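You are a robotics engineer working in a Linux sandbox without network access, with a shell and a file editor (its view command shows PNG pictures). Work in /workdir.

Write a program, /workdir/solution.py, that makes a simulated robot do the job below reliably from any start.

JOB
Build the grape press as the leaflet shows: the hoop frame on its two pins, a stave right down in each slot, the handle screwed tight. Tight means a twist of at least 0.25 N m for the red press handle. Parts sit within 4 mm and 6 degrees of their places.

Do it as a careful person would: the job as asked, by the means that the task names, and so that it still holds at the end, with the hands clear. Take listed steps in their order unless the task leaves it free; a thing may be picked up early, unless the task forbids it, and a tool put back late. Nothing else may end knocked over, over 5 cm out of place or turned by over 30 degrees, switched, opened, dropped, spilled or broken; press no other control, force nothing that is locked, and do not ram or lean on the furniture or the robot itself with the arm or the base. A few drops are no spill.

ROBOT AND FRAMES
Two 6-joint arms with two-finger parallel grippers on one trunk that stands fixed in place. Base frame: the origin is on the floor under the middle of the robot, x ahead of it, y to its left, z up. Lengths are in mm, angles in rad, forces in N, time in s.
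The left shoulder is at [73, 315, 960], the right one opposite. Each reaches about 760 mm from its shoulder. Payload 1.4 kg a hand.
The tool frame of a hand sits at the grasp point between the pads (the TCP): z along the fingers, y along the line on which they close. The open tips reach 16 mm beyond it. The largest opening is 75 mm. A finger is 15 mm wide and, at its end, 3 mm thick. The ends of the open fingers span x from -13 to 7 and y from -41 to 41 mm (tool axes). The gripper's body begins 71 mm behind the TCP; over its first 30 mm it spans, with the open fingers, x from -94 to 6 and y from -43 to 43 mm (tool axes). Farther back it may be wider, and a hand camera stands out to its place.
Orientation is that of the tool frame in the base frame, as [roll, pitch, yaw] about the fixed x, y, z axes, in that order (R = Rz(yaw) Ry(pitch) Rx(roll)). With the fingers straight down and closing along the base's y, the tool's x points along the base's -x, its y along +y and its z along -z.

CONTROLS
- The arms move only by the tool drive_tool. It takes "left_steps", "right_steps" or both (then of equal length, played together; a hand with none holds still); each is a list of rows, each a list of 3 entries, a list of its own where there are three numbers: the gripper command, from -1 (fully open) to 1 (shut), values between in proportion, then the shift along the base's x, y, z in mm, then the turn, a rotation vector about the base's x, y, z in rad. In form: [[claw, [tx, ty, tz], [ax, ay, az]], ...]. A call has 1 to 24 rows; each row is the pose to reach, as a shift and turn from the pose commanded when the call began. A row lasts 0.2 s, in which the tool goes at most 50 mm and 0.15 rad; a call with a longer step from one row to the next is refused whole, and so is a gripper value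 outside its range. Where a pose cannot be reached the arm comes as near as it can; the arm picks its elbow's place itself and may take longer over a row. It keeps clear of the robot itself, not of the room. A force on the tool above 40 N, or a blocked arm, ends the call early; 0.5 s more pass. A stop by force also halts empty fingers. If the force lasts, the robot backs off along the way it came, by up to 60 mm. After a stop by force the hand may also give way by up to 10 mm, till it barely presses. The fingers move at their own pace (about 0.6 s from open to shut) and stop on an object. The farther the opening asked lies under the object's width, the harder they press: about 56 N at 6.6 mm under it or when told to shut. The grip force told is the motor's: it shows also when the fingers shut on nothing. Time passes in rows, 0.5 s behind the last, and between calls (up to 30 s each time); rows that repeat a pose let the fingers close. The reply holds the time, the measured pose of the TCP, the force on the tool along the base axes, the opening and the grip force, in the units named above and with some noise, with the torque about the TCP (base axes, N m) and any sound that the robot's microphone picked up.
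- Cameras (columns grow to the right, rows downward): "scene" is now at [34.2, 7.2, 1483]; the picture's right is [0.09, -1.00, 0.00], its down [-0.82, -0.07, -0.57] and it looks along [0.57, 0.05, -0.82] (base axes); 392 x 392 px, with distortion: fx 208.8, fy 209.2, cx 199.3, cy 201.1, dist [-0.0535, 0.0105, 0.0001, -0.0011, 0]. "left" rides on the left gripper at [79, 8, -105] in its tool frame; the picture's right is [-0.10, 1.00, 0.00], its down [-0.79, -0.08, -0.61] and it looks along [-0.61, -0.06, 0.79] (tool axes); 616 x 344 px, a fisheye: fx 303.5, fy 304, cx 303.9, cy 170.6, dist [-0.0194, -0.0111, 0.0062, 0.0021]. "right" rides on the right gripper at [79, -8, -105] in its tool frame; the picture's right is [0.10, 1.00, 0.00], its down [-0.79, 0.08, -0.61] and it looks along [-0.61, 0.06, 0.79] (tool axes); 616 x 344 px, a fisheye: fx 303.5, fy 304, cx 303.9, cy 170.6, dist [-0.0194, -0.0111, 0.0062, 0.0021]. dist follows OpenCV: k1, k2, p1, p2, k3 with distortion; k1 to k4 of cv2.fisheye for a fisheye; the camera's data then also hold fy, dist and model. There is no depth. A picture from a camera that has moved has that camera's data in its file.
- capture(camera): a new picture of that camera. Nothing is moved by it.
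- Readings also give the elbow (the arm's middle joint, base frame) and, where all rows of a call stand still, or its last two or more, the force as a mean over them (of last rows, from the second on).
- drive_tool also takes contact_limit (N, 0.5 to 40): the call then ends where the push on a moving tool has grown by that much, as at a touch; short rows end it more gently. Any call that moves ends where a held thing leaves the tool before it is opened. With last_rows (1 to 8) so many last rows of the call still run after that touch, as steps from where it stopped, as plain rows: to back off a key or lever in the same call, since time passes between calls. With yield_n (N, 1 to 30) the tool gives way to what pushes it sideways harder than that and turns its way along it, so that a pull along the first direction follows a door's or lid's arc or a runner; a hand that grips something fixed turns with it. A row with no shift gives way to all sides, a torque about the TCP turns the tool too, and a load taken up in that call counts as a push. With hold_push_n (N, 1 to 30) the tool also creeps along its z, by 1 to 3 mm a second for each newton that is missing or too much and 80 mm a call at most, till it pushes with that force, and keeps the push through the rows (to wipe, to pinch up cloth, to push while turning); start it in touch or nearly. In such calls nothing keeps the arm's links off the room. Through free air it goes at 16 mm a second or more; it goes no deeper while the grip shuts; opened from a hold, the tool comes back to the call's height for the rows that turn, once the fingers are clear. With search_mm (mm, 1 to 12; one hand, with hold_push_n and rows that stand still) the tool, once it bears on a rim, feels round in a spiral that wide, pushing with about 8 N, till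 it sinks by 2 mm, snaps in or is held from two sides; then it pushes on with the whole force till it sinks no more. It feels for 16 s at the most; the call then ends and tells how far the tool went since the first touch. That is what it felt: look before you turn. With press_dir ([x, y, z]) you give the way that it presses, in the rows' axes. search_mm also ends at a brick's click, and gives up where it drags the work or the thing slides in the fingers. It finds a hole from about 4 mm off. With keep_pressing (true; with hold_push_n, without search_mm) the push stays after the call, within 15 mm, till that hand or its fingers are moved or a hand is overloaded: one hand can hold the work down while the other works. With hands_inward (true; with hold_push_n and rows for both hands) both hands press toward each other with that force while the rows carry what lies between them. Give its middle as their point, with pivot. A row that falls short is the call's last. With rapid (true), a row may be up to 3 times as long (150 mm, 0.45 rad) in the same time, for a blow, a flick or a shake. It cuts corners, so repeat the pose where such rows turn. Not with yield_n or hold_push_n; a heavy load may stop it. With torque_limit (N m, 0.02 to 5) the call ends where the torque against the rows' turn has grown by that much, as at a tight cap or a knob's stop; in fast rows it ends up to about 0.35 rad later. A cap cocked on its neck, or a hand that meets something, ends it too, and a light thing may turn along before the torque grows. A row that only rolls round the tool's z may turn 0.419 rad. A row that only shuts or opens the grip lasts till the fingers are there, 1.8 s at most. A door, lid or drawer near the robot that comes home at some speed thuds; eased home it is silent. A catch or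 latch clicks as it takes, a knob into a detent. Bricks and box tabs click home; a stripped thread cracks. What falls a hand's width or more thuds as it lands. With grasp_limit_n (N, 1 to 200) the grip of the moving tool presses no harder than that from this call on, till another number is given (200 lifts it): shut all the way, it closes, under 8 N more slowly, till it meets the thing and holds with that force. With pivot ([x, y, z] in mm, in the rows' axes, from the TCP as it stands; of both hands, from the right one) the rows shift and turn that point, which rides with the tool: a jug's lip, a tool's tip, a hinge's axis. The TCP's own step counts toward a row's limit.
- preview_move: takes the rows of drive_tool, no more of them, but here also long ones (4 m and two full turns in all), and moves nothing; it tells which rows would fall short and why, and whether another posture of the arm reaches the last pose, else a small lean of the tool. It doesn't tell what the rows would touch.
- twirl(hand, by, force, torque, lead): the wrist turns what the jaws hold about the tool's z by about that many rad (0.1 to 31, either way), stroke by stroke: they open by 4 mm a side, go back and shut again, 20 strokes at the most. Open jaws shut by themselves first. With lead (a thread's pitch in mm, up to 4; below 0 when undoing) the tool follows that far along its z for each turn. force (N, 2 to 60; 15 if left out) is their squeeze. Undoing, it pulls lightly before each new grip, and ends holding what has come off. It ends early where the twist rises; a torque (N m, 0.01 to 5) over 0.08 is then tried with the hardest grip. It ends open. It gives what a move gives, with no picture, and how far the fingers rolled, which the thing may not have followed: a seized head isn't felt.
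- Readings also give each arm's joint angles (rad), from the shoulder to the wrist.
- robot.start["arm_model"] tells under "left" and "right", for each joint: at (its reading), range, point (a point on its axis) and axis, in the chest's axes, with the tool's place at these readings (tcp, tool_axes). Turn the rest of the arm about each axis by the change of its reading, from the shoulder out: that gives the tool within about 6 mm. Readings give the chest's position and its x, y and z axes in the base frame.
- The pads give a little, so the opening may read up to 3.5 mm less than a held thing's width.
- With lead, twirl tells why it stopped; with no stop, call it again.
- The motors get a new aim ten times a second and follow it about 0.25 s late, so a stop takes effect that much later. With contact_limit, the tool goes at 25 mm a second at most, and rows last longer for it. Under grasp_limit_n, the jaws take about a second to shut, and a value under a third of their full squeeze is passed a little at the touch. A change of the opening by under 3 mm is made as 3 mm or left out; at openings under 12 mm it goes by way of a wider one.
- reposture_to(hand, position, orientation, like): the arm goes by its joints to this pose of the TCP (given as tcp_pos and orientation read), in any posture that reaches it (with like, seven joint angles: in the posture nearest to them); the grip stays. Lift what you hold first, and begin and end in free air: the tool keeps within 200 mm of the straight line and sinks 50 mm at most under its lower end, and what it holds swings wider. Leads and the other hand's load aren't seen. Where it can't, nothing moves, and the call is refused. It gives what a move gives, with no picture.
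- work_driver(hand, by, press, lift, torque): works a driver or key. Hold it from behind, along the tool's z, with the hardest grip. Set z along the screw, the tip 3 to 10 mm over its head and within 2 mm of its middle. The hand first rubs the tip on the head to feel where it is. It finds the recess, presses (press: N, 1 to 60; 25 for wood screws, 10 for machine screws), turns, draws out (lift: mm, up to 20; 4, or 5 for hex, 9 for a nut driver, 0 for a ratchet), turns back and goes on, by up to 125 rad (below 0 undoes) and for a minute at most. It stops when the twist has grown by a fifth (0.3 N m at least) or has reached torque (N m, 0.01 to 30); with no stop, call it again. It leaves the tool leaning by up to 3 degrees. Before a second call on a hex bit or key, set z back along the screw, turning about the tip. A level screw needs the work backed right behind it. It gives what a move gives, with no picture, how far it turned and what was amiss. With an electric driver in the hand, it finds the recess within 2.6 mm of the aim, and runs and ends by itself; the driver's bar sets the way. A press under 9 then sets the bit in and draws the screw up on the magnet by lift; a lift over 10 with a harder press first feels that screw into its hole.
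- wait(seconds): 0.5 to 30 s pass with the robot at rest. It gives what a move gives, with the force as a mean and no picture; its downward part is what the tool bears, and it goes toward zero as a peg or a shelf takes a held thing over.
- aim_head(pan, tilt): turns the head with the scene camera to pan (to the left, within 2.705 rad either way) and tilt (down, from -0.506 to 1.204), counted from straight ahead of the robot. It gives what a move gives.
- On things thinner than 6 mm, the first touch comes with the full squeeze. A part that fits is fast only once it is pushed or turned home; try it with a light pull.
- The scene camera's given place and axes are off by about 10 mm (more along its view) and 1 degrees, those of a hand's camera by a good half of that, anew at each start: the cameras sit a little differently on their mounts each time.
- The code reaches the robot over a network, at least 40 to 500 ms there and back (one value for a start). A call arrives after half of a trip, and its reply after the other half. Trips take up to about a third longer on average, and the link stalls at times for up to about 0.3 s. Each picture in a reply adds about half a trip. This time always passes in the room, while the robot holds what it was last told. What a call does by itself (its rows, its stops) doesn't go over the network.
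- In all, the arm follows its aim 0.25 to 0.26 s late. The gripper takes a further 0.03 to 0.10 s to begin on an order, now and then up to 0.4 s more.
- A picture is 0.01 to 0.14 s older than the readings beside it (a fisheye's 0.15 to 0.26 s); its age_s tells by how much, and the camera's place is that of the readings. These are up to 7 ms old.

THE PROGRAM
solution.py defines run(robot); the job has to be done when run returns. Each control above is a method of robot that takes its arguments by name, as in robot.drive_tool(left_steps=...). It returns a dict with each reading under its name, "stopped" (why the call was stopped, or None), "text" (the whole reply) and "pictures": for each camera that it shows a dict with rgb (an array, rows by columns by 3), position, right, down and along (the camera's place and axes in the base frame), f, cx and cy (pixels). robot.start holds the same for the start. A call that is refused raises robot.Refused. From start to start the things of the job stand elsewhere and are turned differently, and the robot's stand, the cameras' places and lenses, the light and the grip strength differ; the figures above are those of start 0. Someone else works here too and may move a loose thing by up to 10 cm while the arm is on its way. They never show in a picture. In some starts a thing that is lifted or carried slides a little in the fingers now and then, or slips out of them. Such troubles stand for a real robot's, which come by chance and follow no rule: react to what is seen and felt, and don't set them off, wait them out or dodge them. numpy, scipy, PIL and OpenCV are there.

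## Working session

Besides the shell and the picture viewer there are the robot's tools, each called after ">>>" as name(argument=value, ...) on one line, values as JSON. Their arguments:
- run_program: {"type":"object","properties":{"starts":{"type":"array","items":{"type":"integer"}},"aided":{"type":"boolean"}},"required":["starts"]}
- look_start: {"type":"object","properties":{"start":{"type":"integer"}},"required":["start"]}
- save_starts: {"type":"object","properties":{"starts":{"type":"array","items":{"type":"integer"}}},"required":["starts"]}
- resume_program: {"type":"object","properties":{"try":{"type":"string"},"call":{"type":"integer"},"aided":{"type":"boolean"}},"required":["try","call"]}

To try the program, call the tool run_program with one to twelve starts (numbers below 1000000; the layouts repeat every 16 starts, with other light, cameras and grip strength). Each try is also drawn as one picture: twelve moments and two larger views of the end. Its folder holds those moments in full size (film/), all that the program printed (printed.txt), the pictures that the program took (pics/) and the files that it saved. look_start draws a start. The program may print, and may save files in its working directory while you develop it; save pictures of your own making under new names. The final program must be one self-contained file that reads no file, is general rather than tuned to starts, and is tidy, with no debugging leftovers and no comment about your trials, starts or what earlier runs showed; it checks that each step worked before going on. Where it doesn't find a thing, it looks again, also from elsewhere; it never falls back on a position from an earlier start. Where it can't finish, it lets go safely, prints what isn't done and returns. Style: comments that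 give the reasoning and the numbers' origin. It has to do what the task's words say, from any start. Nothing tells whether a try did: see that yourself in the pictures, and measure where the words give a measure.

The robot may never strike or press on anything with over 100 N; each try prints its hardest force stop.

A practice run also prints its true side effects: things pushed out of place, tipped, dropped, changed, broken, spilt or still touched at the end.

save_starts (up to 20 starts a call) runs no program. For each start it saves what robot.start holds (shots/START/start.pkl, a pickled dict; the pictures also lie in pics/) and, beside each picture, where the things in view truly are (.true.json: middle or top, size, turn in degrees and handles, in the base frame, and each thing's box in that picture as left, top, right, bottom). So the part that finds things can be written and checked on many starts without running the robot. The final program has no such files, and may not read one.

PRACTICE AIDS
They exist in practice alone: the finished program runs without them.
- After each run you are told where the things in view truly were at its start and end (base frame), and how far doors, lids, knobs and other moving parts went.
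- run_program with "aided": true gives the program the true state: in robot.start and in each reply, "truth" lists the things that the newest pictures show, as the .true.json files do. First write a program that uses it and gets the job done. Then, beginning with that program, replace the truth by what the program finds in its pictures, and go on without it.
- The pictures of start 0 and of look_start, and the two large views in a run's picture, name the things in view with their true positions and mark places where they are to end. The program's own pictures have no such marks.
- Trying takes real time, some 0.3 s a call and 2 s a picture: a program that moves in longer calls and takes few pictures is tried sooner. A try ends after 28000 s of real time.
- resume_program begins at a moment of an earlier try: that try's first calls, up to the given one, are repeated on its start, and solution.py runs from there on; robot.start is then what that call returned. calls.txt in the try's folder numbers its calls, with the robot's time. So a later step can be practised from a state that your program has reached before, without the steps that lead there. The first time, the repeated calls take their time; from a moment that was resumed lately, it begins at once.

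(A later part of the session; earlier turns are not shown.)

View /workdir/dev/m.png

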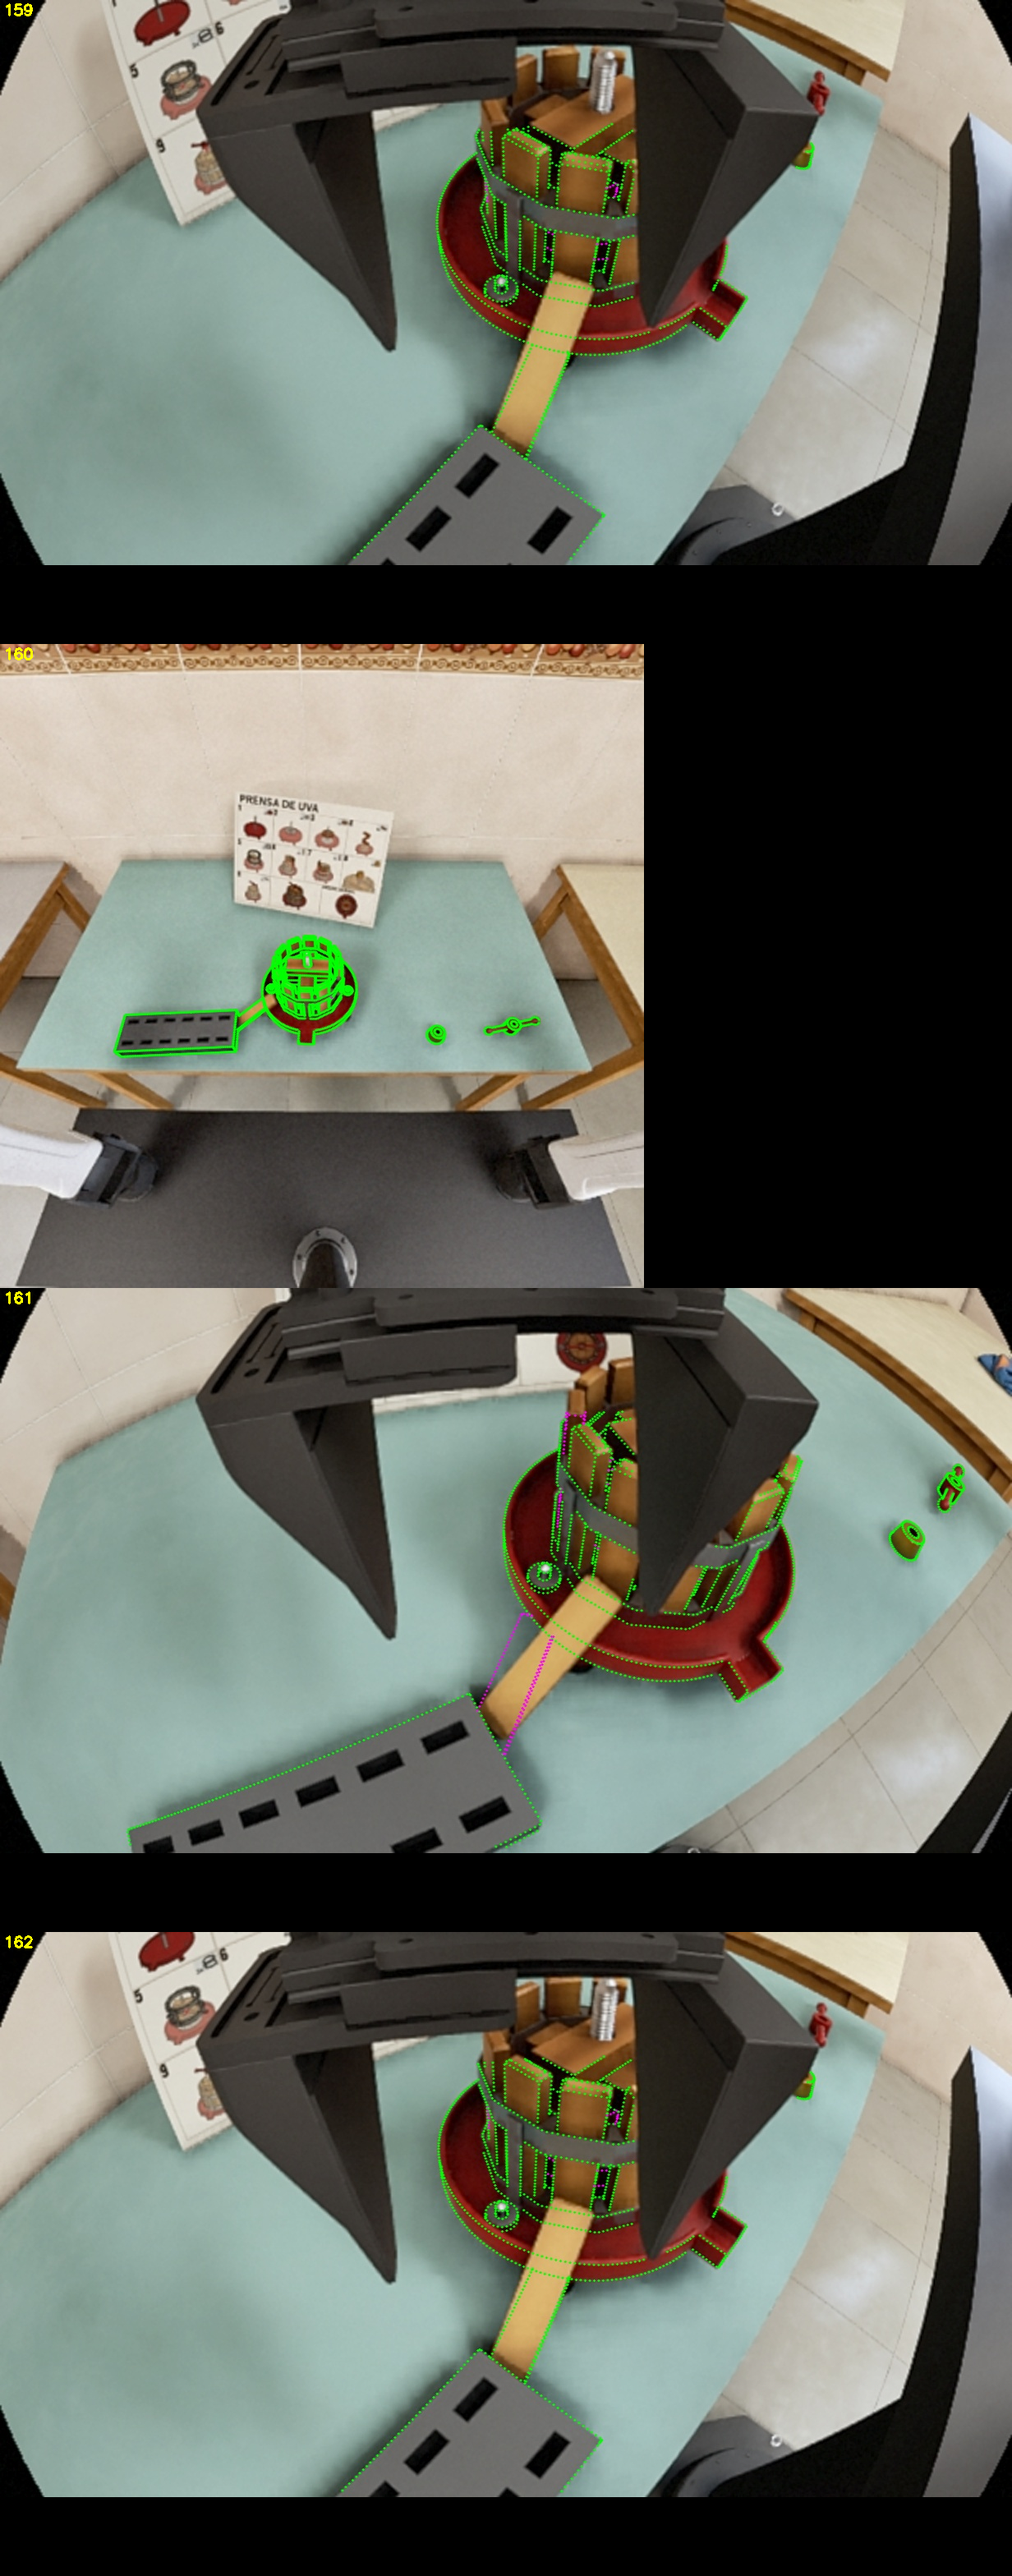

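```bash
cd /workdir; cat src/g_hands.py
```

```text
# ----------------------------------------------------------------------------------------------
# Handling the parts
# ----------------------------------------------------------------------------------------------

class Hands:
    """Moving about, looking, taking and putting. One arm works at a time; the other waits aside."""

    def __init__(self, robot):
        self.world = World(robot)
        self.arms, self.parked, self.grip = self.world.arms, set(), None
        self.back = np.inf  # how far ahead the base stood at first: the leaflet stands behind that
        self.vacated = np.zeros(3)  # where the last part was taken from

    def nearest_arm(self, point):
        return min(self.arms, key=lambda arm: arm.distance(point))

    def other(self, arm):
        return self.arms[1 - self.arms.index(arm)]

    def park(self, arm):
        """Folds the arm to its own side, out of the head camera's view of the job."""
        if arm not in self.parked:
            arm.resync()
            side = np.sign(arm.axis[1])
            azimuth = side * max(1.25, 1.3 + side * self.world.ahead)
            goal = joints_for(arm.side, pose(tool_axes(azimuth, 0.0), arm.axis + 230.0 * toward(azimuth) + 1020.0 * UP))
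            arm.follow(Room(self.world, arm).route(goal, arm.width, pace=45.0))
            self.parked.add(arm)

    def travel(self, arm, T, opening=None, alone=True):
        if alone:
            self.park(self.other(arm))
        self.parked.discard(arm)
        arm.resync()
        path = Room(self.world, arm).route(arm.solve(T), max(arm.width, opening or 0.0))
        if opening is not None:
            arm.aim_grip(opening)
        arm.settle(T, path, rounds=1)

    def viewpoints(self, arm, target, distances, tilts=(-0.25, 0.0, 0.2, 0.4, 0.55)):
        """Poses, the best first, from which the arm's camera sees the target between or under the fingers."""
        room, options = Room(self.world, arm, ignore=[idle for idle in self.arms if idle.load is None]), []
        for far, swing, tilt in itertools.product(distances, (0.0, -0.4, 0.4, -0.8, 0.8, -1.4, 1.4), tilts):
            R = tool_axes(bearing(target - arm.axis) + swing, tilt)
            T = pose(R, target - R @ (CAMERA + far * unit([-0.4, 0.0, 0.9])))
            cost = awkwardness(arm, [T]) + 0.3 * tilt + 0.4 * (tilt < 0.0) + 0.004 * abs(far - distances[0])
            if (cost < np.inf and arm.distance(T[:3, 3]) > 200.0 and T[:3, 3] @ toward(self.world.ahead) < self.back + 100.0
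                    and room.gap(T, OPEN) >= room.AMPLE):
                options.append((cost, swing, T))
        options.sort(key=lambda option: option[0])
        swings = [swing for _, swing, _ in options]
        return [T for k, (_, swing, T) in enumerate(options) if swing not in swings[:k]]

    def inspect(self, arm, target, distances=(330.0, 280.0, 400.0)):
        """Goes to one viewpoint after the other, for as long as the caller wants more."""
        for T in self.viewpoints(arm, target, distances):
            self.travel(arm, T, OPEN)
            yield T

    def see(self, arm, part, hanging=0.0):
        """Measures a part from where the arm is, or else from elsewhere."""
        T, covariance = part.local.copy(), self.world.filter.own_doubt(part).copy()
        elsewhere = (looker for looker in (arm, self.other(arm)) for _ in self.inspect(looker, part.middle, (260.0, 330.0)))
        for looker in itertools.chain([arm], itertools.islice(elsewhere, 3)):
            seen = self.world.look(looker, part, hanging=hanging)[1]
            if part in seen and (part.parent is None or part.parent in seen) and (part.match > WOOD_MATCH or part.kind not in ('stave', 'block')):
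                return
            if part.parent is not None:
                self.world.put(part, part.parent.T @ T, part.parent, covariance)
        if part.kind == 'stave':
            self.world.forget(part)
        raise Setback(f'the {part.kind} is not to be seen where it should be')

    def expect(self, part, place, turn=0.0):
        """Notes a part as lying in its place, with the doubt of one that has just been let go."""
        self.world.put(part, spun(pose_of(place), turn), place.parent, doubt(1.0, 0.0, 0.0, 3.0) if place.parent is None else doubt(0.6, 2.0, 1.0, 3.0))

    def placed(self, kind, place):
        """The part that is in the place, or None."""
        apart = {part: np.abs(part.local[:3, 3] - place.local[:3, 3]) for part in self.world.all(kind) if part.parent is place.parent}
        return next((part for part, d in apart.items() if max(d[:2]) < 15.0 and (kind != 'block' or d[2] < 9.0)), None)

    def sight(self, arm, part):
        """Looks at a part that is about to be touched. Returns how far it is from where it was thought to be."""
        kind, was = part.kind, apply(inv(arm.T) @ part.T, part.shape.box)
        self.world.filter.widen(part, doubt(1.0, 0.0, 0.0, 1.0))
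        seen = self.world.look(arm, part)[1]
        there = part in seen or (part.parent in seen and part.seen < ENOUGH_POINTS)
        if not there:
            self.world.sure.discard(part)
            self.see(arm, part)
        if part.kind != kind:
            raise Setback(f'the {part.name} does not lie as it seemed to')
        return np.linalg.norm(apply(inv(arm.T) @ part.T, part.shape.box) - was, axis=1).max() if there else np.inf

    def take(self, part, place):
        """Takes the part with a grip that suits its place, and lifts it. Returns the Grip, or None if none suits."""
        world = self.world
        for _ in range(4):
            grip = choose_grip(world, self.arms, part, place)
            if grip is None:
                return None
            arm = grip.arm

            def tool(lift):
                return shifted(spun(part.T, grip.turn) @ grip.G, lift * UP)

            self.travel(arm, tool(55.0), grip.hold.opening)
            if self.sight(arm, part) > 25.0:
                continue
            over = part.shape.box[1, 2] - grip.hold.tips + 9.0
            arm.settle(tool(over), arm.line(tool(over), 15.0), rounds=1)
            if self.sight(arm, part) < 10.0:
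                break
        else:
            raise Setback(f'the {part.kind} does not stay put')
        arm.settle(tool(over))
        if arm.slide(-over * UP, 9.0, insist=2.0)[2] < -6.0:
            arm.slide(over * UP)
            raise Setback(f'the fingers came down on the {part.kind}')
        arm.open_to(0.0)
        if not -5.0 < arm.width - grip.hold.width < 3.0:
            arm.open_to(grip.hold.opening)
            arm.slide(over * UP)
            raise Setback(f'the fingers missed the {part.kind}')
        # The pads centre and square the part; along them it stays as it stood.
        slip = step_between(np.eye(4), inv(arm.T) @ spun(part.T, grip.turn) @ grip.G) * [1, 0, 1, 0, 1, 0]
        held = moved(np.eye(4), slip) @ inv(grip.G)
        # A part that is taken out of the press again must come all the way up.
        lift = 55.0 if part.parent is not place.parent or part.parent is None else max(pose_of(place)[2, 3] + place.entry - part.at[2], 20.0)
        arm.load, self.grip, self.vacated = part, grip, part.at
        world.put(part, arm.T @ held, arm, doubt_in_fingers(part, held, 1.0, 0.025, 0.01))
        arm.slide(lift * UP)
        self.check_load(arm)
        return grip

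    def check_load(self, arm):
        """Looks, and measures how the load sits in the fingers. Returns what was seen."""
        part = arm.load
        seen = self.world.look(arm, part)[1]
        if part not in seen:
            raise Setback(f'the {part.kind} is not in the fingers as it was')
        return seen

    @staticmethod
    def tool_over(grip, place, lift):
        return shifted(spun(pose_of(place), grip.place_turn), lift * UP) @ place.tipped @ inv(grip.arm.load.local)

    def post_watcher(self, arm):
        """Has the other arm look from the side at the foot of the arm's load. Returns it, or None if it has no such view."""
        watcher, foot, options = self.other(arm), arm.load.at, []
        for T in self.viewpoints(watcher, foot, (390.0, 450.0, 520.0), (0.4, 0.55, 0.7, 0.85)):
            way = bearing(foot - apply(T, CAMERA))
            if np.sign(arm.axis[1]) * wrap(way - bearing(foot - arm.axis)) > 0.6:  # on its own side of the forearm
                # It sees best what goes across its view, and a load swings across the line on which the fingers close.
                options.append((0.15 * len(options) - abs(toward(way) @ arm.T[:3, 1]), T))
        for _, T in sorted(options, key=lambda option: option[0]):
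            with contextlib.suppress(Setback):
                self.travel(watcher, T, OPEN, alone=False)
                return watcher
        return None

    def bring_over(self, grip, place, watcher, offset=(0.0, 0.0, 0.0)):
        """Holds the load truly over its place, but for the offset."""
        arm = grip.arm
        for _ in range(3):
            self.check_load(arm)
            if watcher is not None:
                self.world.look(watcher, arm.load)
            T = shifted(self.tool_over(grip, place, place.entry), offset)
            far = np.linalg.norm(step_between(arm.T, T) * [1, 1, 1, 100, 100, 100])
            if far > 40.0:
                self.travel(arm, T, alone=False)
            else:
                arm.settle(T, arm.line(T, 12.0) if far > 8.0 else ())
            if far < 4.0:
                break

    def enter(self, grip, place, depth):
        """Carries the load over and lowers it by the depth. Where it meets a rim or glances off, it comes up and is
        aimed anew, with the other arm watching. Returns that arm, if it does."""
        arm, part, watcher = grip.arm, grip.arm.load, None
        stave = part.kind == 'stave'
        # Beyond a lean of 28 degrees, a hand's camera sees neither a tall load's foot nor what is under it.
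        blind = part.kind in ('stave', 'frame') and place.parent is not None and -grip.G[2, 2] < np.cos(np.radians(28))
        over = self.tool_over(grip, place, place.entry)
        # A load goes no higher than its way needs, for from high up it would bounce off the table. A stave topples from any height.
        if place.parent is not None and not stave:
            arm.follow(Room(self.world, arm).low_stretch(arm.solve(over), arm.width), hold=0)
        self.travel(arm, over)
        # The looks are good to about 1 mm, which is also a slot's play; later tries feel round the aim.
        for tries, (x, y) in enumerate([(0, 0), (0, 0), (0, -1.5), (0, 1.5), (-1.5, 0), (1.5, 0), (0, -3), (0, 3)]):
            if watcher is None and (tries or blind):
                watcher = self.post_watcher(arm)
            self.bring_over(grip, place, watcher, pose_of(place)[:3, :3] @ [x, y, 0.0])
            short = arm.slide(-depth * UP, 6.0, insist=1.0)
            if stave:  # turned by 3 degrees, it jams in the slot's mouth
                short = arm.wiggle(part.at)
            astray = stave and np.hypot(*short[:2]) > 3.5
            if stave and watcher is not None and part in self.world.look(watcher, part)[1]:
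                astray = np.hypot(*(part.at - pose_of(place)[:3, 3])[:2]) > 6.0  # beside the hoop, it is 13 mm off
            if short[2] > -8.0 and not astray:
                return watcher
            arm.slide(depth * UP)
        raise Setback(f'the {part.kind} does not go in')

    def find_pins(self, grip, place, watcher):
        """Gets the frame onto its pins. Held from one side, it may bind on them, and then sinks when it is wiggled or
        let go. Where it stays higher than that, it comes up, is aimed anew and turned a little."""
        arm = grip.arm
        for turn, binding in ((0.0, 9.0), (0.04, 13.0), (-0.04, 13.0), (0.0, 13.0), (0.0, 16.0)):
            if arm.wiggle(place.parent.at)[2] > -binding:
                return
            arm.slide(40.0 * UP)
            self.bring_over(grip._replace(place_turn=grip.place_turn + turn), place._replace(entry=40.0), watcher)
            arm.slide(-40.0 * UP, 6.0, insist=1.0)
        raise Setback('the frame does not go on its pins')

    def put(self, grip, place):
        """Lowers the load into its place as far as the hand has room, and lets go."""
        arm = grip.arm
        watcher = self.enter(grip, place, 26.0)
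        room, release = Room(self.world, arm), place.slack
        for lift in np.arange(place.slack, -0.1, -2.0):
            poses = [self.tool_over(grip, place, lift - down) for down in (0.0, 4.0)]
            if awkwardness(arm, poses) == np.inf or min(room.gap(T, grip.hold.opening) for T in poses) < 2.5:
                break
            release = lift
        with contextlib.suppress(Setback):  # the load is guided by now, and what becomes of it will be seen
            arm.slide((release + 26.0 - place.entry) * UP, 10.0, insist=2.0)
        if arm.load.kind == 'frame' and place.parent is not None:
            self.find_pins(grip, place, watcher)
        self.let_go(grip, place)

    def let_go(self, grip, place):
        arm, part = grip.arm, grip.arm.load
        clear = max(self.tool_over(grip, place, max(place.entry, 45.0))[2, 3], pose_of(place)[2, 3] + part.shape.box[1, 2] + 35.0)
        arm.load = None
        self.expect(part, place, grip.place_turn)
        arm.follow([arm.aim])
        arm.open_to(min(grip.hold.opening, grip.hold.width + place.play))
        arm.rise(clear - arm.pose_at(arm.aim)[2, 3])
        self.see(arm, part, hanging=place.entry - 10.0)

    def touch(self, part, options, width, ignore=()):
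        """Puts the fingertips on the part in the best of the options, which a function gives by what is known
        then (see choose_touch). Returns the arm and its shift; or None if there is no way."""
        for _ in range(4):
            chosen, planned = choose_touch(self.world, options(), width, ignore), part.T
            if chosen is None:
                return None
            arm, T, shift = chosen
            self.travel(arm, shifted(T, 45.0 * UP), width)
            if self.sight(arm, part) < 20.0:
                T = shifted(T, apply(part.T @ inv(planned), T[:3, 3]) - T[:3, 3] + 45.0 * UP)
                arm.settle(T, rounds=2)
                arm.slide(-45.0 * UP, 10.0, insist=2.0)
                return arm, shift
        raise Setback(f'the {part.kind} does not stay put')

    def lift_off(self, arm, part, gone, turn_doubt):
        """Lifts the fingertips from a part that they have drawn about that far, and looks where it has got to."""
        self.world.put(part, shifted(part.T, gone * [1, 1, 0]), None, doubt(12.0, 0.0, 0.0, turn_doubt))
        arm.rise(55.0)
        self.see(arm, part)


class Mover(Hands):
    """Finding things, and getting them within reach."""

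    def __init__(self, robot):
        super().__init__(robot)
        self.top = None  # the outline within which things may be put

    def free_places(self, part, shunned=()):
        """Rows of x, y and yaw at which the part can lie on the table, clear of other things and the shunned outlines."""
< truncated 17 characters >s = np.mgrid[-200.0:800.0:15.0, -900.0:900.0:15.0].reshape(2, -1).T, []
        own = np.linalg.norm(grid - (part.at if part.parent is None else self.vacated)[:2], axis=1) < 16.0
        grid = grid[(depth_in(self.top, grid) > 20.0) & (own | (grid @ toward(self.world.ahead)[:2] < self.back))]
        for yaw in yaws(20, 180) if ALIKE[part.name] is BOTH_WAYS else (0.0,):
            outline = turned(hull(np.concatenate(part.shape.corners)), yaw)
            spots = grid[depth_in(self.top, grid[:, None] + outline).min(1) > 8.0]
            for taken in [*shunned] + [other.footprint() for other in self.world.standing() if other is not part]:
                spots = spots[depth_in(taken[:, None] - outline, spots) < -15.0]
            rows.append(np.c_[spots, np.full(len(spots), yaw)])
        return np.concatenate(rows)

    def free_pockets(self, arms):
        free = [place for place in pockets(self.world.one('rack')) if self.placed('stave', place) is None]
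        return sorted(free, key=lambda place: max(arm.distance(pose_of(place)[:3, 3]) for arm in arms))

    def spare_places(self, part, arms, shunned=()):
        """Some unlike places, the handiest for the arms first, at which to leave the part for a while."""
        if part.kind == 'stave':
            return self.free_pockets(arms)
        rows, chosen = self.free_places(part, shunned), []
        # An arm works best at about 430 mm from its axis, with the fingers heading away from that.
        headings = rows[:, 2] - bearing((rows[:, :2] - arms[0].axis[:2]).T) + np.array([[hold.heading] for hold in HOLDS[part.kind]])
        off = (np.max([np.abs(arm.distance(rows) - 430.0) for arm in arms], 0)
               + 100.0 * np.abs(wrap(headings, np.pi)).min(0) * (ALIKE[part.name] is BOTH_WAYS))
        for x, y, yaw in rows[np.argsort(off)]:
            if len(chosen) < 30 and all(np.hypot(x - a, y - b) + 60.0 * abs(wrap(yaw - c, np.pi)) > 40.0 for a, b, c in chosen):
                chosen.append((x, y, yaw))
        return [Place(None, upright(x, y, TABLE_Z, yaw), 30.0, 0.0, ALIKE[part.kind]) for x, y, yaw in chosen]

    def set_aside(self, part, place, shunned=()):
        """Lays the part where it can be taken anew for the place. Returns whether there was such a spot."""
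        world, goal = self.world, part.T if place is None else pose_of(place)
        takers = sorted((arm for arm in self.arms if choose_grip(world, [arm], part, None)), key=lambda arm: arm.distance(goal[:3, 3]))
        for giver in sorted(self.arms, key=lambda arm: arm.distance(goal[:3, 3])) if takers else ():
            for between in self.spare_places(part, [giver, takers[0]], shunned):
                grip = self.take(part, between) if choose_grip(world, [giver], part, place, where=pose_of(between)) else None
                if grip is not None:
                    self.put(grip, between)
                    return True
        return False

    def clear_around(self, part):
        """Lays aside the nearest other part that may keep a hand from this one. Returns whether it did."""
        inward = unit((self.nearest_arm(part.at).axis - part.at)[:2])
        needed = hull([part.footprint() + along * inward + 50.0 * toward(a)[:2] for along in (0.0, 110.0) for a in yaws(45, 360)])
        others = [other for other in self.world.standing() if other is not part and other.kind in HOLDS
                  and depth_in(needed[:, None] - other.footprint(), np.zeros(2)) > 0.0]
        return any(self.set_aside(other, None, [needed]) for other in sorted(others, key=lambda other: np.linalg.norm(other.at - part.at)))

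    def drag(self, part):
        """Draws a small part nearer with shut fingers. Returns whether there was a way."""
        def options():
            outward = bearing(part.at - self.nearest_arm(part.at).axis)
            shifts = np.array([-far * toward(outward + swing) for far in (75.0, 50.0, 25.0) for swing in np.arange(-1.2, 1.3, 0.3)])
            costs = shifts @ toward(outward) / 60.0 + 2.0 * (np.linalg.norm(shifts, axis=1) < 30.0)  # the shortest is for tight spots
            for other, hit in in_the_way(self.world, part, shifts).items():
                costs[hit] += 1.5 if other.kind in SMALL else np.inf  # small parts are just nudged along
            return [(costs[k] + cost, T, shifts[k]) for k in np.argsort(costs)[:8] if costs[k] < np.inf
                    for cost, T in drag_poses(part, outward, shifts[k])]

        touched = self.touch(part, options, 0.0, ignore=[part]) if part.kind in SMALL else None
        if touched is None:
            return False
        arm, shift = touched
        start, began = arm.pose_at(arm.aim), arm.at
        # The tips press down with 4 N, and lead by the 2 N at which such a part then slides.
        press, pull = (wrench_of(force, start[:3, :3] @ TIPS) for force in (-4.0 * UP, 2.2 * unit(shift)))
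        with contextlib.suppress(Setback):  # if the part sticks, what has been gained is kept
            arm.follow([arm.aim] * 3, press, hold=0)
            arm.follow([arm.aim, *arm.line(shifted(start, shift), 8.0)], press + pull)
        arm.follow([arm.solve(shifted(start, (arm.at - began) * [1, 1, 0]))], hold=0)
        self.lift_off(arm, part, arm.at - began, 25.0)
        return True

    def pull(self, base, goal):
        """Pinches a wall on that side of the base, and slides the base to the goal. Returns whether there was a way."""
        def options():
            shift = (goal - base.at) * [1, 1, 0]
            # Held off its line of travel, the base would swing round.
            offs = [abs(wrap(np.arctan2(hold.y, hold.x) + base.yaw - bearing(shift))) for hold in WALLS]
            # Pads that sit askew on the wall creep off it, so they are trusted for a short way only.
            short = shift * min(1.0, 50.0 / np.linalg.norm(shift))
            return [(1.5 * off + 0.3 * tilt + 2.0 * abs(sideways), base.T @ tool_on(hold, tilt, sideways), short if sideways else shift)
                    for hold, off in zip(WALLS, offs) if off < 0.5 for tilt in TILTS[:7] for sideways in (0.0, -0.15, 0.15, -0.3, 0.3)]

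        touched = self.touch(base, options, 19.0)
        if touched is None:
            return False
        arm, shift = touched
        way, began, rest = unit(shift), arm.at, np.inf
        arm.open_to(0.0)
        with contextlib.suppress(Setback):  # if the base sticks, what has been gained is kept
            while 1.0 < arm.width < 12.0:
                # The base slides at about 17 N, which stretch the arm by 6 mm. Asked for 26 N, the tool creeps 4 mm a row.
                before, rest = rest, (began + shift - arm.at) @ way + 6.0
                if not 6.0 < rest < before - 2.0:
                    break
                if before == np.inf:
                    arm.follow([arm.aim] * 3, wrench_of(10.0 * way - 2.0 * UP), hold=0)
                arm.drive(np.zeros((int(np.clip(rest / 4.0, 3, 14)), 6)), hold_push_n=26.0, press_dir=way.tolist())
        arm.resync()
        gone = arm.at - began
        arm.open_to(19.0)
        self.world.unturned.add(base)
        self.lift_off(arm, base, gone, 8.0)
        return True

    def fetch(self, parts, place):
        """Takes one of the parts with a grip that suits the place. If there is none, they or their neighbours are first moved."""
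        # Beyond 680 mm the arm is nearly straight, and too unsure to grip.
        for _ in range(3):
            if self.nearest_arm(parts[0].at).distance(parts[0].at) < 680.0 or not self.drag(parts[0]):
                break
        for _ in range(9):
            for part in parts:
                grip = self.take(part, place)
                if grip is not None:
                    return grip
            stuck = [part for part in parts if not choose_grip(self.world, self.arms, part, None)]
            if any(self.set_aside(part, place) for part in parts) or any(map(self.drag, stuck)) or any(map(self.clear_around, stuck)):
                continue
            if parts[0].kind != 'block' or len(place.turns) > 2:
                break
            # Fingers lean only along a block, so a place across the arm may be out of reach. It goes on askew, to be turned later.
            place = place._replace(turns=np.r_[BOTH_WAYS - 0.35, BOTH_WAYS + 0.35])
        raise Setback(f'no grip gets a {parts[0].kind} to its place')

    def stand_up(self, stave):
        """Takes a stave that lies on the table, and stands it in the rack."""
        world, tipped = self.world, inv(SHAPES['stave'].resting(FELLED))
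        free = [place._replace(tipped=tipped) for place in self.free_pockets([self.nearest_arm(stave.at)])]
        place = next((place for place in free if choose_grip(world, self.arms, stave, place)), free[-1])
        grip = self.fetch([stave], place)
        stave.kind, stave.shape, held = 'stave', SHAPES['stave'], stave.local @ inv(tipped)
        world.put(stave, grip.arm.T @ held, grip.arm, doubt_in_fingers(stave, held, 1.0, 0.025, 0.01))
        self.put(grip._replace(G=tipped @ grip.G), place._replace(tipped=np.eye(4)))

    def tip_over(self, part):
        """Tips the collar or the handle from its head to its side, or from there to its foot. The hand can't swing that far
        over the table, but they fall the rest of the way from 54 and 43 degrees on."""
        tipped = part.shape.resting(rot_y(-np.radians(72 if part.kind.startswith('upturned') else 60)))
        spots = [place._replace(turns=ALIKE[part.name], tipped=tipped) for place in self.spare_places(part, [self.nearest_arm(part.at)])]
        place = next((place for place in spots if choose_grip(self.world, self.arms, part, place)), spots[0])
        self.put(self.fetch([part], place), place)

    def search(self):
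        """Goes on looking till every part has been found, and has been confirmed from near."""
        world, world.ghosts = self.world, []
        lookouts = [(arm, arm.axis + far * toward(world.ahead + swing) + TABLE_Z * UP)
                    for arm in self.arms for far in (290.0, 520.0) for swing in (0.0, -0.6, 0.6, -1.2, 1.2)]
        for _ in range(30):
            body = next((body for body in world.standing() if body not in world.sure), None)
            # The small parts are laid out together, so what is missing is likely near the others.
            near = np.mean([other.at for other in world.bodies if other.kind in SMALL] or [np.zeros(3)], 0)
            lookouts.sort(key=lambda lookout: np.linalg.norm(lookout[1] - near) + 1e4 * (depth_in(world.table(), lookout[1]) < -80.0))
            if body is not None:
                self.confirm(body)
            elif world.missing() and lookouts:
                arm, target = lookouts.pop(0)
                for _ in itertools.islice(self.inspect(arm, target, (400.0, 330.0, 470.0)), 1):
                    world.discover(world.look(arm)[0])
                    world.discover(world.survey_view())  # the arm no longer hides from the head what it did
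            else:
                break
        if world.missing():
            raise Setback(f'not to be found: {", ".join(world.missing())}')

    def seek_staves(self, places):
        """Looks whether staves that have been lost stand in some of the places."""
        world, holder = self.world, places[0].parent
        arm = self.nearest_arm(holder.at)
        viewpoints = itertools.islice(self.inspect(arm, holder.at + 80.0 * UP), 4)
        while len(world.all('stave')) < len(POCKETS) and next(viewpoints, None) is not None:
            view = world.look(arm)[0]
            for place in places:
                if self.placed('stave', place) is None:
                    stave = Body('stave', SHAPES['stave'], np.eye(4))
                    self.expect(stave, place)
                    if world.try_fit(view, [stave])[0] < WOOD_MATCH + 0.05 or stave.seen < 50:
                        world.forget(stave)

    def confirm(self, body):
        """Looks at a body from near, and forgets it if it isn't there."""
        world, seen = self.world, []
        for arm in sorted(self.arms, key=lambda arm: arm.distance(body.at)):
            for _ in itertools.islice(self.inspect(arm, body.middle, (330.0, 400.0, 470.0)), 2):
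                view, found = world.look(arm)
                world.discover(view)
                seen.append(body in found)
                if body in world.sure:
                    return
        if any(seen) or not seen or any(rider in world.sure for rider in world.group(body)):
            world.sure.add(body)
        else:
            world.forget(body)
            world.ghosts.append(body)

    def put_back(self, arm):
        """Puts the load in a spare place."""
        part, room = arm.load, Room(self.world, arm, ignore=self.arms)
        for place in self.spare_places(part, [arm]):
            cost, turn = best_turn(room, pose_of(place), place.turns, inv(part.local), (0.0, place.entry), self.grip.hold.opening)
            if cost < np.inf:
                return self.put(self.grip._replace(place_turn=turn), place)

    def set_down(self, arm):
        """The last resort: lowers the load, however it sits in the fingers, till it bears on a free spot of the table."""
        part, spots = arm.load, self.free_places(arm.load)
        off = np.abs(arm.distance(spots) - 430.0) + 0.3 * np.linalg.norm(spots[:, :2] - part.at[:2], axis=1)
        x, y, _ = spots[np.argmin(off + 500.0 * np.abs(wrap(spots[:, 2] - part.yaw, np.pi)))]
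        lowest = apply(part.T, part.shape.points)[:, 2].min()
        self.travel(arm, shifted(arm.T, [x - part.at[0], y - part.at[1], TABLE_Z + 50.0 - lowest]))
        arm.slide(-52.0 * UP, 6.0)
        arm.load = None
        self.world.dropped.add(part.name)
        self.world.put(part, upright(x, y, TABLE_Z, part.yaw), None, doubt(3.0, 0.0, 0.0, 5.0))
        arm.open_to(self.grip.hold.opening)
        arm.rise(60.0)

    def lift_clear(self, arm):
        part = arm.load
        if part is not None and arm.width < 4.0:  # it has slipped out
            self.world.forget(part)
            self.world.dropped.add(part.name)
            arm.load = part = None
        if part is None and arm.claw == 1.0 and arm.width > 4.0:
            arm.open_to(arm.width + 12.0)
        lowest = arm.at[2] - 16.0 if part is None else apply(part.T, part.shape.points)[:, 2].min()
        arm.rise(np.clip(TABLE_Z + SPINDLE_TOP + 10.0 - lowest, 0.0, 45.0 if part is None else 160.0))

    def free_hand(self, arm):
        """After a setback: lifts the hand clear, and puts down what it still holds."""
        self.lift_clear(arm)
        for put_down in (self.put_back, self.set_down):
            try:
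                if arm.load is not None:
                    put_down(arm)
            except Setback:
                self.lift_clear(arm)
        if arm.load is not None:
            raise Setback(f'there is no place for the {arm.load.kind} in the {arm.side} hand')
```

```bash
cd /workdir; awk '/===== 7 frame/,/===== 8 /' runs/064_start222/log.txt | grep -v settle | cut -c1-200; grep -n "grip_width\|grip" runs/064_start222/calls.txt | head -3 | cut -c1-300
```

```text
 318.5 c157 ===== 7 frame
 318.5 c158   orient base False -94 -> -94 0.00 vs 0.00 0.4s
 318.5 c158 look 39 left hand:0.95(0.0) base:0.78/643(0.0,0.0) fram:0.68/220(0.0,0.2) handl:0.99/146(0.0,0.0)
 324.7 c160   orient base False -94 -> -94 0.00 vs 0.00 0.5s
 324.7 c160 look 40 left hand:0.96(0.0) base:0.82/756(0.3,0.0) fram:0.59>>0.66/371(0.9,4.3) handl:0.97/146(1.0,0.1)
 329.1 c162   orient base False -94 -> -94 0.00 vs 0.00 0.4s
 329.1 c162 look 41 left hand:0.97(0.0) base:0.82/722(0.6,0.1) fram:0.61/1019(1.3,0.2) handl:0.99/126(0.9,0.1) coll:0.96/89(1.0,0.0)
 334.7 c164   orient base True -94 -> -94 0.75 vs 0.00 1.0s
 334.7 c164 look 42 left hand:0.97(0.0) base:0.82/777(0.8,0.2) handl:0.94/144(0.6,0.1) base:0.82/776(0.1,0.1)
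 334.7 c165 look 43 left hand:0.97(0.0) base:0.82/775(0.0,0.0) handl:0.94/144(0.1,0.0)
 341.1 c167   orient frame True 6 -> 88 0.55 vs 0.08 0.8s
 341.1 c167 look 44 left hand:0.91(0.0) fram:0.58/939(1.3,0.1) base:0.83/562(1.3,0.1) fram:0.82/985(0.5,0.0)
 341.1 c167 grip frame left hold [-0.5 34.  58.9 63.  16.  28.   0. ] tilt 10 turns 0 180 0.7s
 347.9 c169 look 45 left rack:0.81/935(2.2,0.1) fram:0.88/805(0.8,0.1)
 350.6 c171 look 46 left rack:0.81/822(0.4,0.0) fram:0.88/752(0.2,0.0)
 356.1 c175   slide [ -0.  -0. -30.] short [-1.4 -1.  -0.7] F [-0.1, -2.2, 0.5] lag [-2.7  3.1 -0.9  6.   2.7 -1.5]
 357.2 c176   grip 0.0 -> 20.3 at [463.6 352.2 821.1]
 358.2 c177   grip 28.0 -> 28.1 at [462.3 354.1 819.4]
 359.6 c178   slide [ 0.  0. 30.] short [-1.6  0.2  0.5] F [1.3, 0.4, -0.7] lag [-0.  -3.8  4.3  2.2  3.7 -3.6]
 359.6 c178 PRINT frame: the fingers missed the frame
 365.2 c181 look 47 scene rack:0.73/1823(0.3,0.0) base:0.77/1014(0.1,0.0) fram:0.42/1067(0.2,0.0) handl:0.83/152(0.0,0.0) coll:0.81/90(0.7,0.0)
 365.2 c182 look 48 left rack:0.85/895(0.5,0.1) fram:0.43>>0.70/341(6.7,4.1)
 374.2 c185   orient base False -94 -> -94 0.00 vs 0.00 0.5s
 374.2 c185 look 49 left hand:0.97(0.0) base:0.79/750(0.7,0.1) fram:0.66>>0.82/409(6.2,3.9) handl:0.98/146(1.6,0.1)
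 378.7 c187   orient base False -94 -> -94 0.00 vs 0.00 0.5s
 378.7 c187 look 50 left hand:0.97(0.0) base:0.85/723(1.1,0.1) fram:0.74/1028(1.3,0.0) handl:0.98/125(1.0,0.1) coll:0.96/89(0.3,0.0)
 384.4 c189   orient base True -94 -> -94 0.63 vs 0.00 0.9s
 384.4 c189 look 51 left hand:0.97(0.0) base:0.82/763(0.7,0.1) handl:0.92/144(0.5,0.1) base:0.82/763(0.1,0.1)
 384.4 c189 grip frame left hold [-0.5 34.  58.9 63.  16.  28.   0. ] tilt 10 turns 0 180 0.7s
 393.8 c192 look 52 left rack:0.84/1106(0.2,0.1) fram:0.89/776(1.2,0.1)
 396.6 c194 look 53 left rack:0.84/891(0.2,0.0) fram:0.89/761(0.3,0.1)
 401.3 c197   slide [ -0.  -0. -30.] short [-1.8 -0.7 -1.8] F [0.5, -0.5, 0.3] lag [-0.6  5.4  0.3  4.3  0.2 -3.2]
 402.5 c198   grip 0.0 -> 19.9 at [467.7 350.1 823. ]
 403.6 c199   grip 28.0 -> 28.1 at [466.2 350.7 819.2]
 405.0 c200   slide [ 0.  0. 30.] short [ 0.8  1.2 -0. ] F [0.2, -1.0, -1.0] lag [-1.1  3.6 -8.3  4.   8.1 -1.8]
 405.0 c200 PRINT frame: the fingers missed the frame
 410.6 c203 look 54 scene rack:0.72/1823(0.2,0.0) base:0.77/1015(0.1,0.0) fram:0.42>>0.55/1087(6.5,0.6) handl:0.83/151(0.0,0.0) coll:0.82/90(0.3,0.0)
 410.6 c204 look 55 left rack:0.85/900(0.2,0.1) fram:0.64>>0.73/364(0.8,4.3)
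 419.4 c207   orient base False -94 -> -94 0.00 vs 0.00 0.5s
 419.4 c207 look 56 left hand:0.97(0.0) base:0.80/750(0.0,0.0) fram:0.78/401(3.0,1.7) handl:0.97/146(0.3,0.0)
 423.9 c209   orient base False -94 -> -94 0.00 vs 0.00 0.5s
 423.9 c209 look 57 left hand:0.97(0.0) base:0.83/723(0.4,0.0) fram:0.75/1012(0.2,0.2) handl:0.98/125(0.8,0.1) coll:0.94/89(0.2,0.0)
 429.6 c211   orient base True -94 -> -94 0.62 vs 0.00 1.0s
 429.6 c211 look 58 left hand:0.97(0.0) base:0.83/767(0.6,0.1) handl:0.91/144(0.5,0.1) base:0.83/765(0.1,0.1)
 429.6 c211 grip frame left hold [-0.5 34.  58.9 63.  16.  28.   0. ] tilt 10 turns 0 180 0.7s
 439.5 c214 look 59 left rack:0.85/1180(0.3,0.1) fram:0.89/792(0.9,0.4)
 442.1 c216 look 60 left rack:0.86/971(0.1,0.0) fram:0.88/765(0.2,0.0)
 447.5 c220   slide [ -0.  -0. -30.] short [-1.6 -0.9 -1.1] F [0.0, -1.0, 1.0] lag [-1.   2.5  2.2  2.7 -0.8 -3. ]
 448.6 c221   grip 0.0 -> 20.3 at [471.9 348.4 821.1]
 449.8 c222   grip 28.0 -> 28.1 at [471.3 350.5 820.4]
 451.2 c223   slide [ 0.  0. 30.] short [ 0.3 -0.   0.7] F [-0.4, 0.3, -1.2] lag [ 0.5 -0.5 -1.7  0.9 -2.4 -3.1]
 451.2 c223 PRINT frame: the fingers missed the frame
 456.8 c226 look 61 scene rack:0.74/1823(0.1,0.0) base:0.78/1014(0.0,0.0) fram:0.45/1100(0.1,0.0) handl:0.81/151(0.0,0.0) coll:0.80/90(0.2,0.0)
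 456.8 c227 look 62 left rack:0.85/890(0.6,0.1) fram:0.41>>0.69/366(6.8,3.8)
 465.9 c230   orient base False -94 -> -94 0.00 vs 0.00 0.4s
 465.9 c230 look 63 left hand:0.97(0.0) base:0.81/757(0.3,0.0) fram:0.63>>0.77/418(5.4,3.5) handl:0.98/146(1.3,0.1)
 470.4 c232   orient base False -94 -> -94 0.00 vs 0.00 0.5s
 470.4 c232 look 64 left hand:0.97(0.0) base:0.83/723(0.9,0.1) fram:0.76/1029(0.8,0.1) handl:0.98/126(0.9,0.1) coll:0.92/89(0.1,0.0)
 476.9 c235   orient base True -94 -> -94 0.63 vs 0.00 1.1s
 476.9 c235 look 65 left hand:0.97(0.0) base:0.81/761(0.7,0.1) handl:0.92/144(0.5,0.1) base:0.82/760(0.2,0.0)
 476.9 c235 grip frame left hold [-0.5 34.  58.9 63.  16.  28.   0. ] tilt 10 turns 0 180 0.7s
 487.2 c238 look 66 left rack:0.87/1292(1.0,0.2) fram:0.89/790(1.5,0.0)
 489.8 c240 look 67 left rack:0.89/1140(0.1,0.1) fram:0.89/755(0.5,0.0)
 495.1 c244   slide [ -0.  -0. -30.] short [-1.3 -1.4 -1.1] F [-0.3, 0.3, 0.6] lag [-1.2  3.   1.7  2.4 -3.2 -2.6]
 496.3 c245   grip 0.0 -> 20.3 at [476.8 347.6 821.5]
 497.5 c246   grip 28.0 -> 28.1 at [475.3 348.5 818.7]
 498.9 c247   slide [ 0.  0. 30.] short [-0.9  1.1  0.4] F [0.2, 0.0, -1.0] lag [ 1.1 -3.5  2.5 -1.   4.7 -8.9]
 498.9 c247 PRINT frame: the fingers missed the frame
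 504.4 c250 look 68 scene rack:0.74/1823(0.1,0.0) base:0.77/1014(0.0,0.0) fram:0.44>>0.53/1123(6.4,0.2) handl:0.82/151(0.0,0.0) coll:0.78/90(0.1,0.0)
 504.4 c251 look 69 left rack:0.84/887(0.3,0.0) fram:0.61>>0.69/413(1.9,5.7)
 513.5 c254   orient base False -94 -> -94 0.00 vs 0.00 0.5s
 513.5 c254 look 70 left hand:0.97(0.0) base:0.79/750(0.7,0.1) fram:0.74/393(2.8,1.2) handl:0.97/146(0.3,0.0)
 518.0 c256   orient base False -94 -> -94 0.00 vs 0.00 0.5s
 518.0 c256 look 71 left hand:0.97(0.0) base:0.83/720(0.9,0.1) fram:0.78/1047(0.4,0.5) handl:0.98/125(0.7,0.1) coll:0.91/89(0.2,0.0)
 524.4 c259   orient base True -94 -> -94 0.59 vs 0.00 0.9s
 524.4 c259 look 72 left hand:0.96(0.0) base:0.81/745(0.9,0.1) handl:0.92/144(0.8,0.1) base:0.82/745(0.3,0.0)
 524.4 c259 grip frame left hold [-0.5 34.  58.9 63.  16.  28.   0. ] tilt 10 turns 0 180 0.6s
 535.0 c262   locate frame True [546.9 343.8] -> [595.7 413.1] yaw -3
 535.0 c262   orient frame True -3 -> 117 0.41 vs 0.12 0.8s
 535.0 c262 look 73 left rack:0.87/1316(0.5,0.1) !fram:0.10/790(0.0,0.0) fram:0.69/683(0.2,0.7) fram:0.78/697(0.3,0.1)
 535.0 c262 grip frame left hold [  4.2 -58.9  34.   63.   16.   28.    0. ] tilt 42 turns 0 180 0.5s
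 545.6 c265 look 74 left fram:0.87/620(1.6,0.3)
 548.0 c267 look 75 left fram:0.80/656(0.5,0.1)
 554.4 c271   slide [ -0.  -0. -30.] short [ 3.5 -0.7  2.1] F [0.8, 0.1, 0.2] lag [ -1.3   0.2  -1.2 -14.8  -3.5   0.4]
 555.6 c272   grip 0.0 -> 17.6 at [581.9 347.1 817.5]
 557.6 c273   slide [ 0.  0. 55.] short [ 0.1 -1.2  1.9] F [-0.2, -0.6, -5.5] lag [-2.2 -0.9 -9.2 14.2 -0.5  1. ]
 557.6 c274 look 76 left fram:0.71/712(5.3,3.1)
 574.6 c279   watcher far 391 across 0.97 elev 35
 574.6 c280 look 77 left handl:0.96/78(2.1,0.2) coll:0.88/89(0.3,0.0) fram:0.68/713(0.0,0.1)
 574.6 c281 look 78 right hand:0.87(0.1) base:0.64/546(0.8,0.1) fram:0.63/632(1.2,0.0)
 580.5 c284   slide [ -0.  -0. -26.] short [-0.8 -0.7 -0.5] F [-1.2, -0.5, -3.4] lag [-2.4 -1.   3.5 -3.6 -0.6 -4.2]
 585.7 c287   slide [  -0.   -0. -131.] short [ 0.1 -0.7 -2.3] F [-0.7, -0.7, -3.5] lag [ -2.6   4.2   8.5 -18.9   4.   -2.3]
 587.9 c289   grip 21.5 -> 21.4 at [412.4 -15.3 852.2]
 591.1 c291 look 79 left handl:0.97/74(1.4,0.1) coll:0.88/89(0.3,0.0) fram:0.86/76(1.2,0.8)
 603.8 c295 look 80 left hand:0.92(0.0) base:0.69/527(0.2,0.1) handl:0.97/146(0.7,0.1) coll:0.89/89(0.2,0.0) fram:0.72/728(0.2,0.5)
 603.8 c295 MISFIT frame high -0.2 tilt 0.5 turn -0.0 xy [-0.1 -0.1]
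 603.8 c295 ===== 8 blocks in line
```

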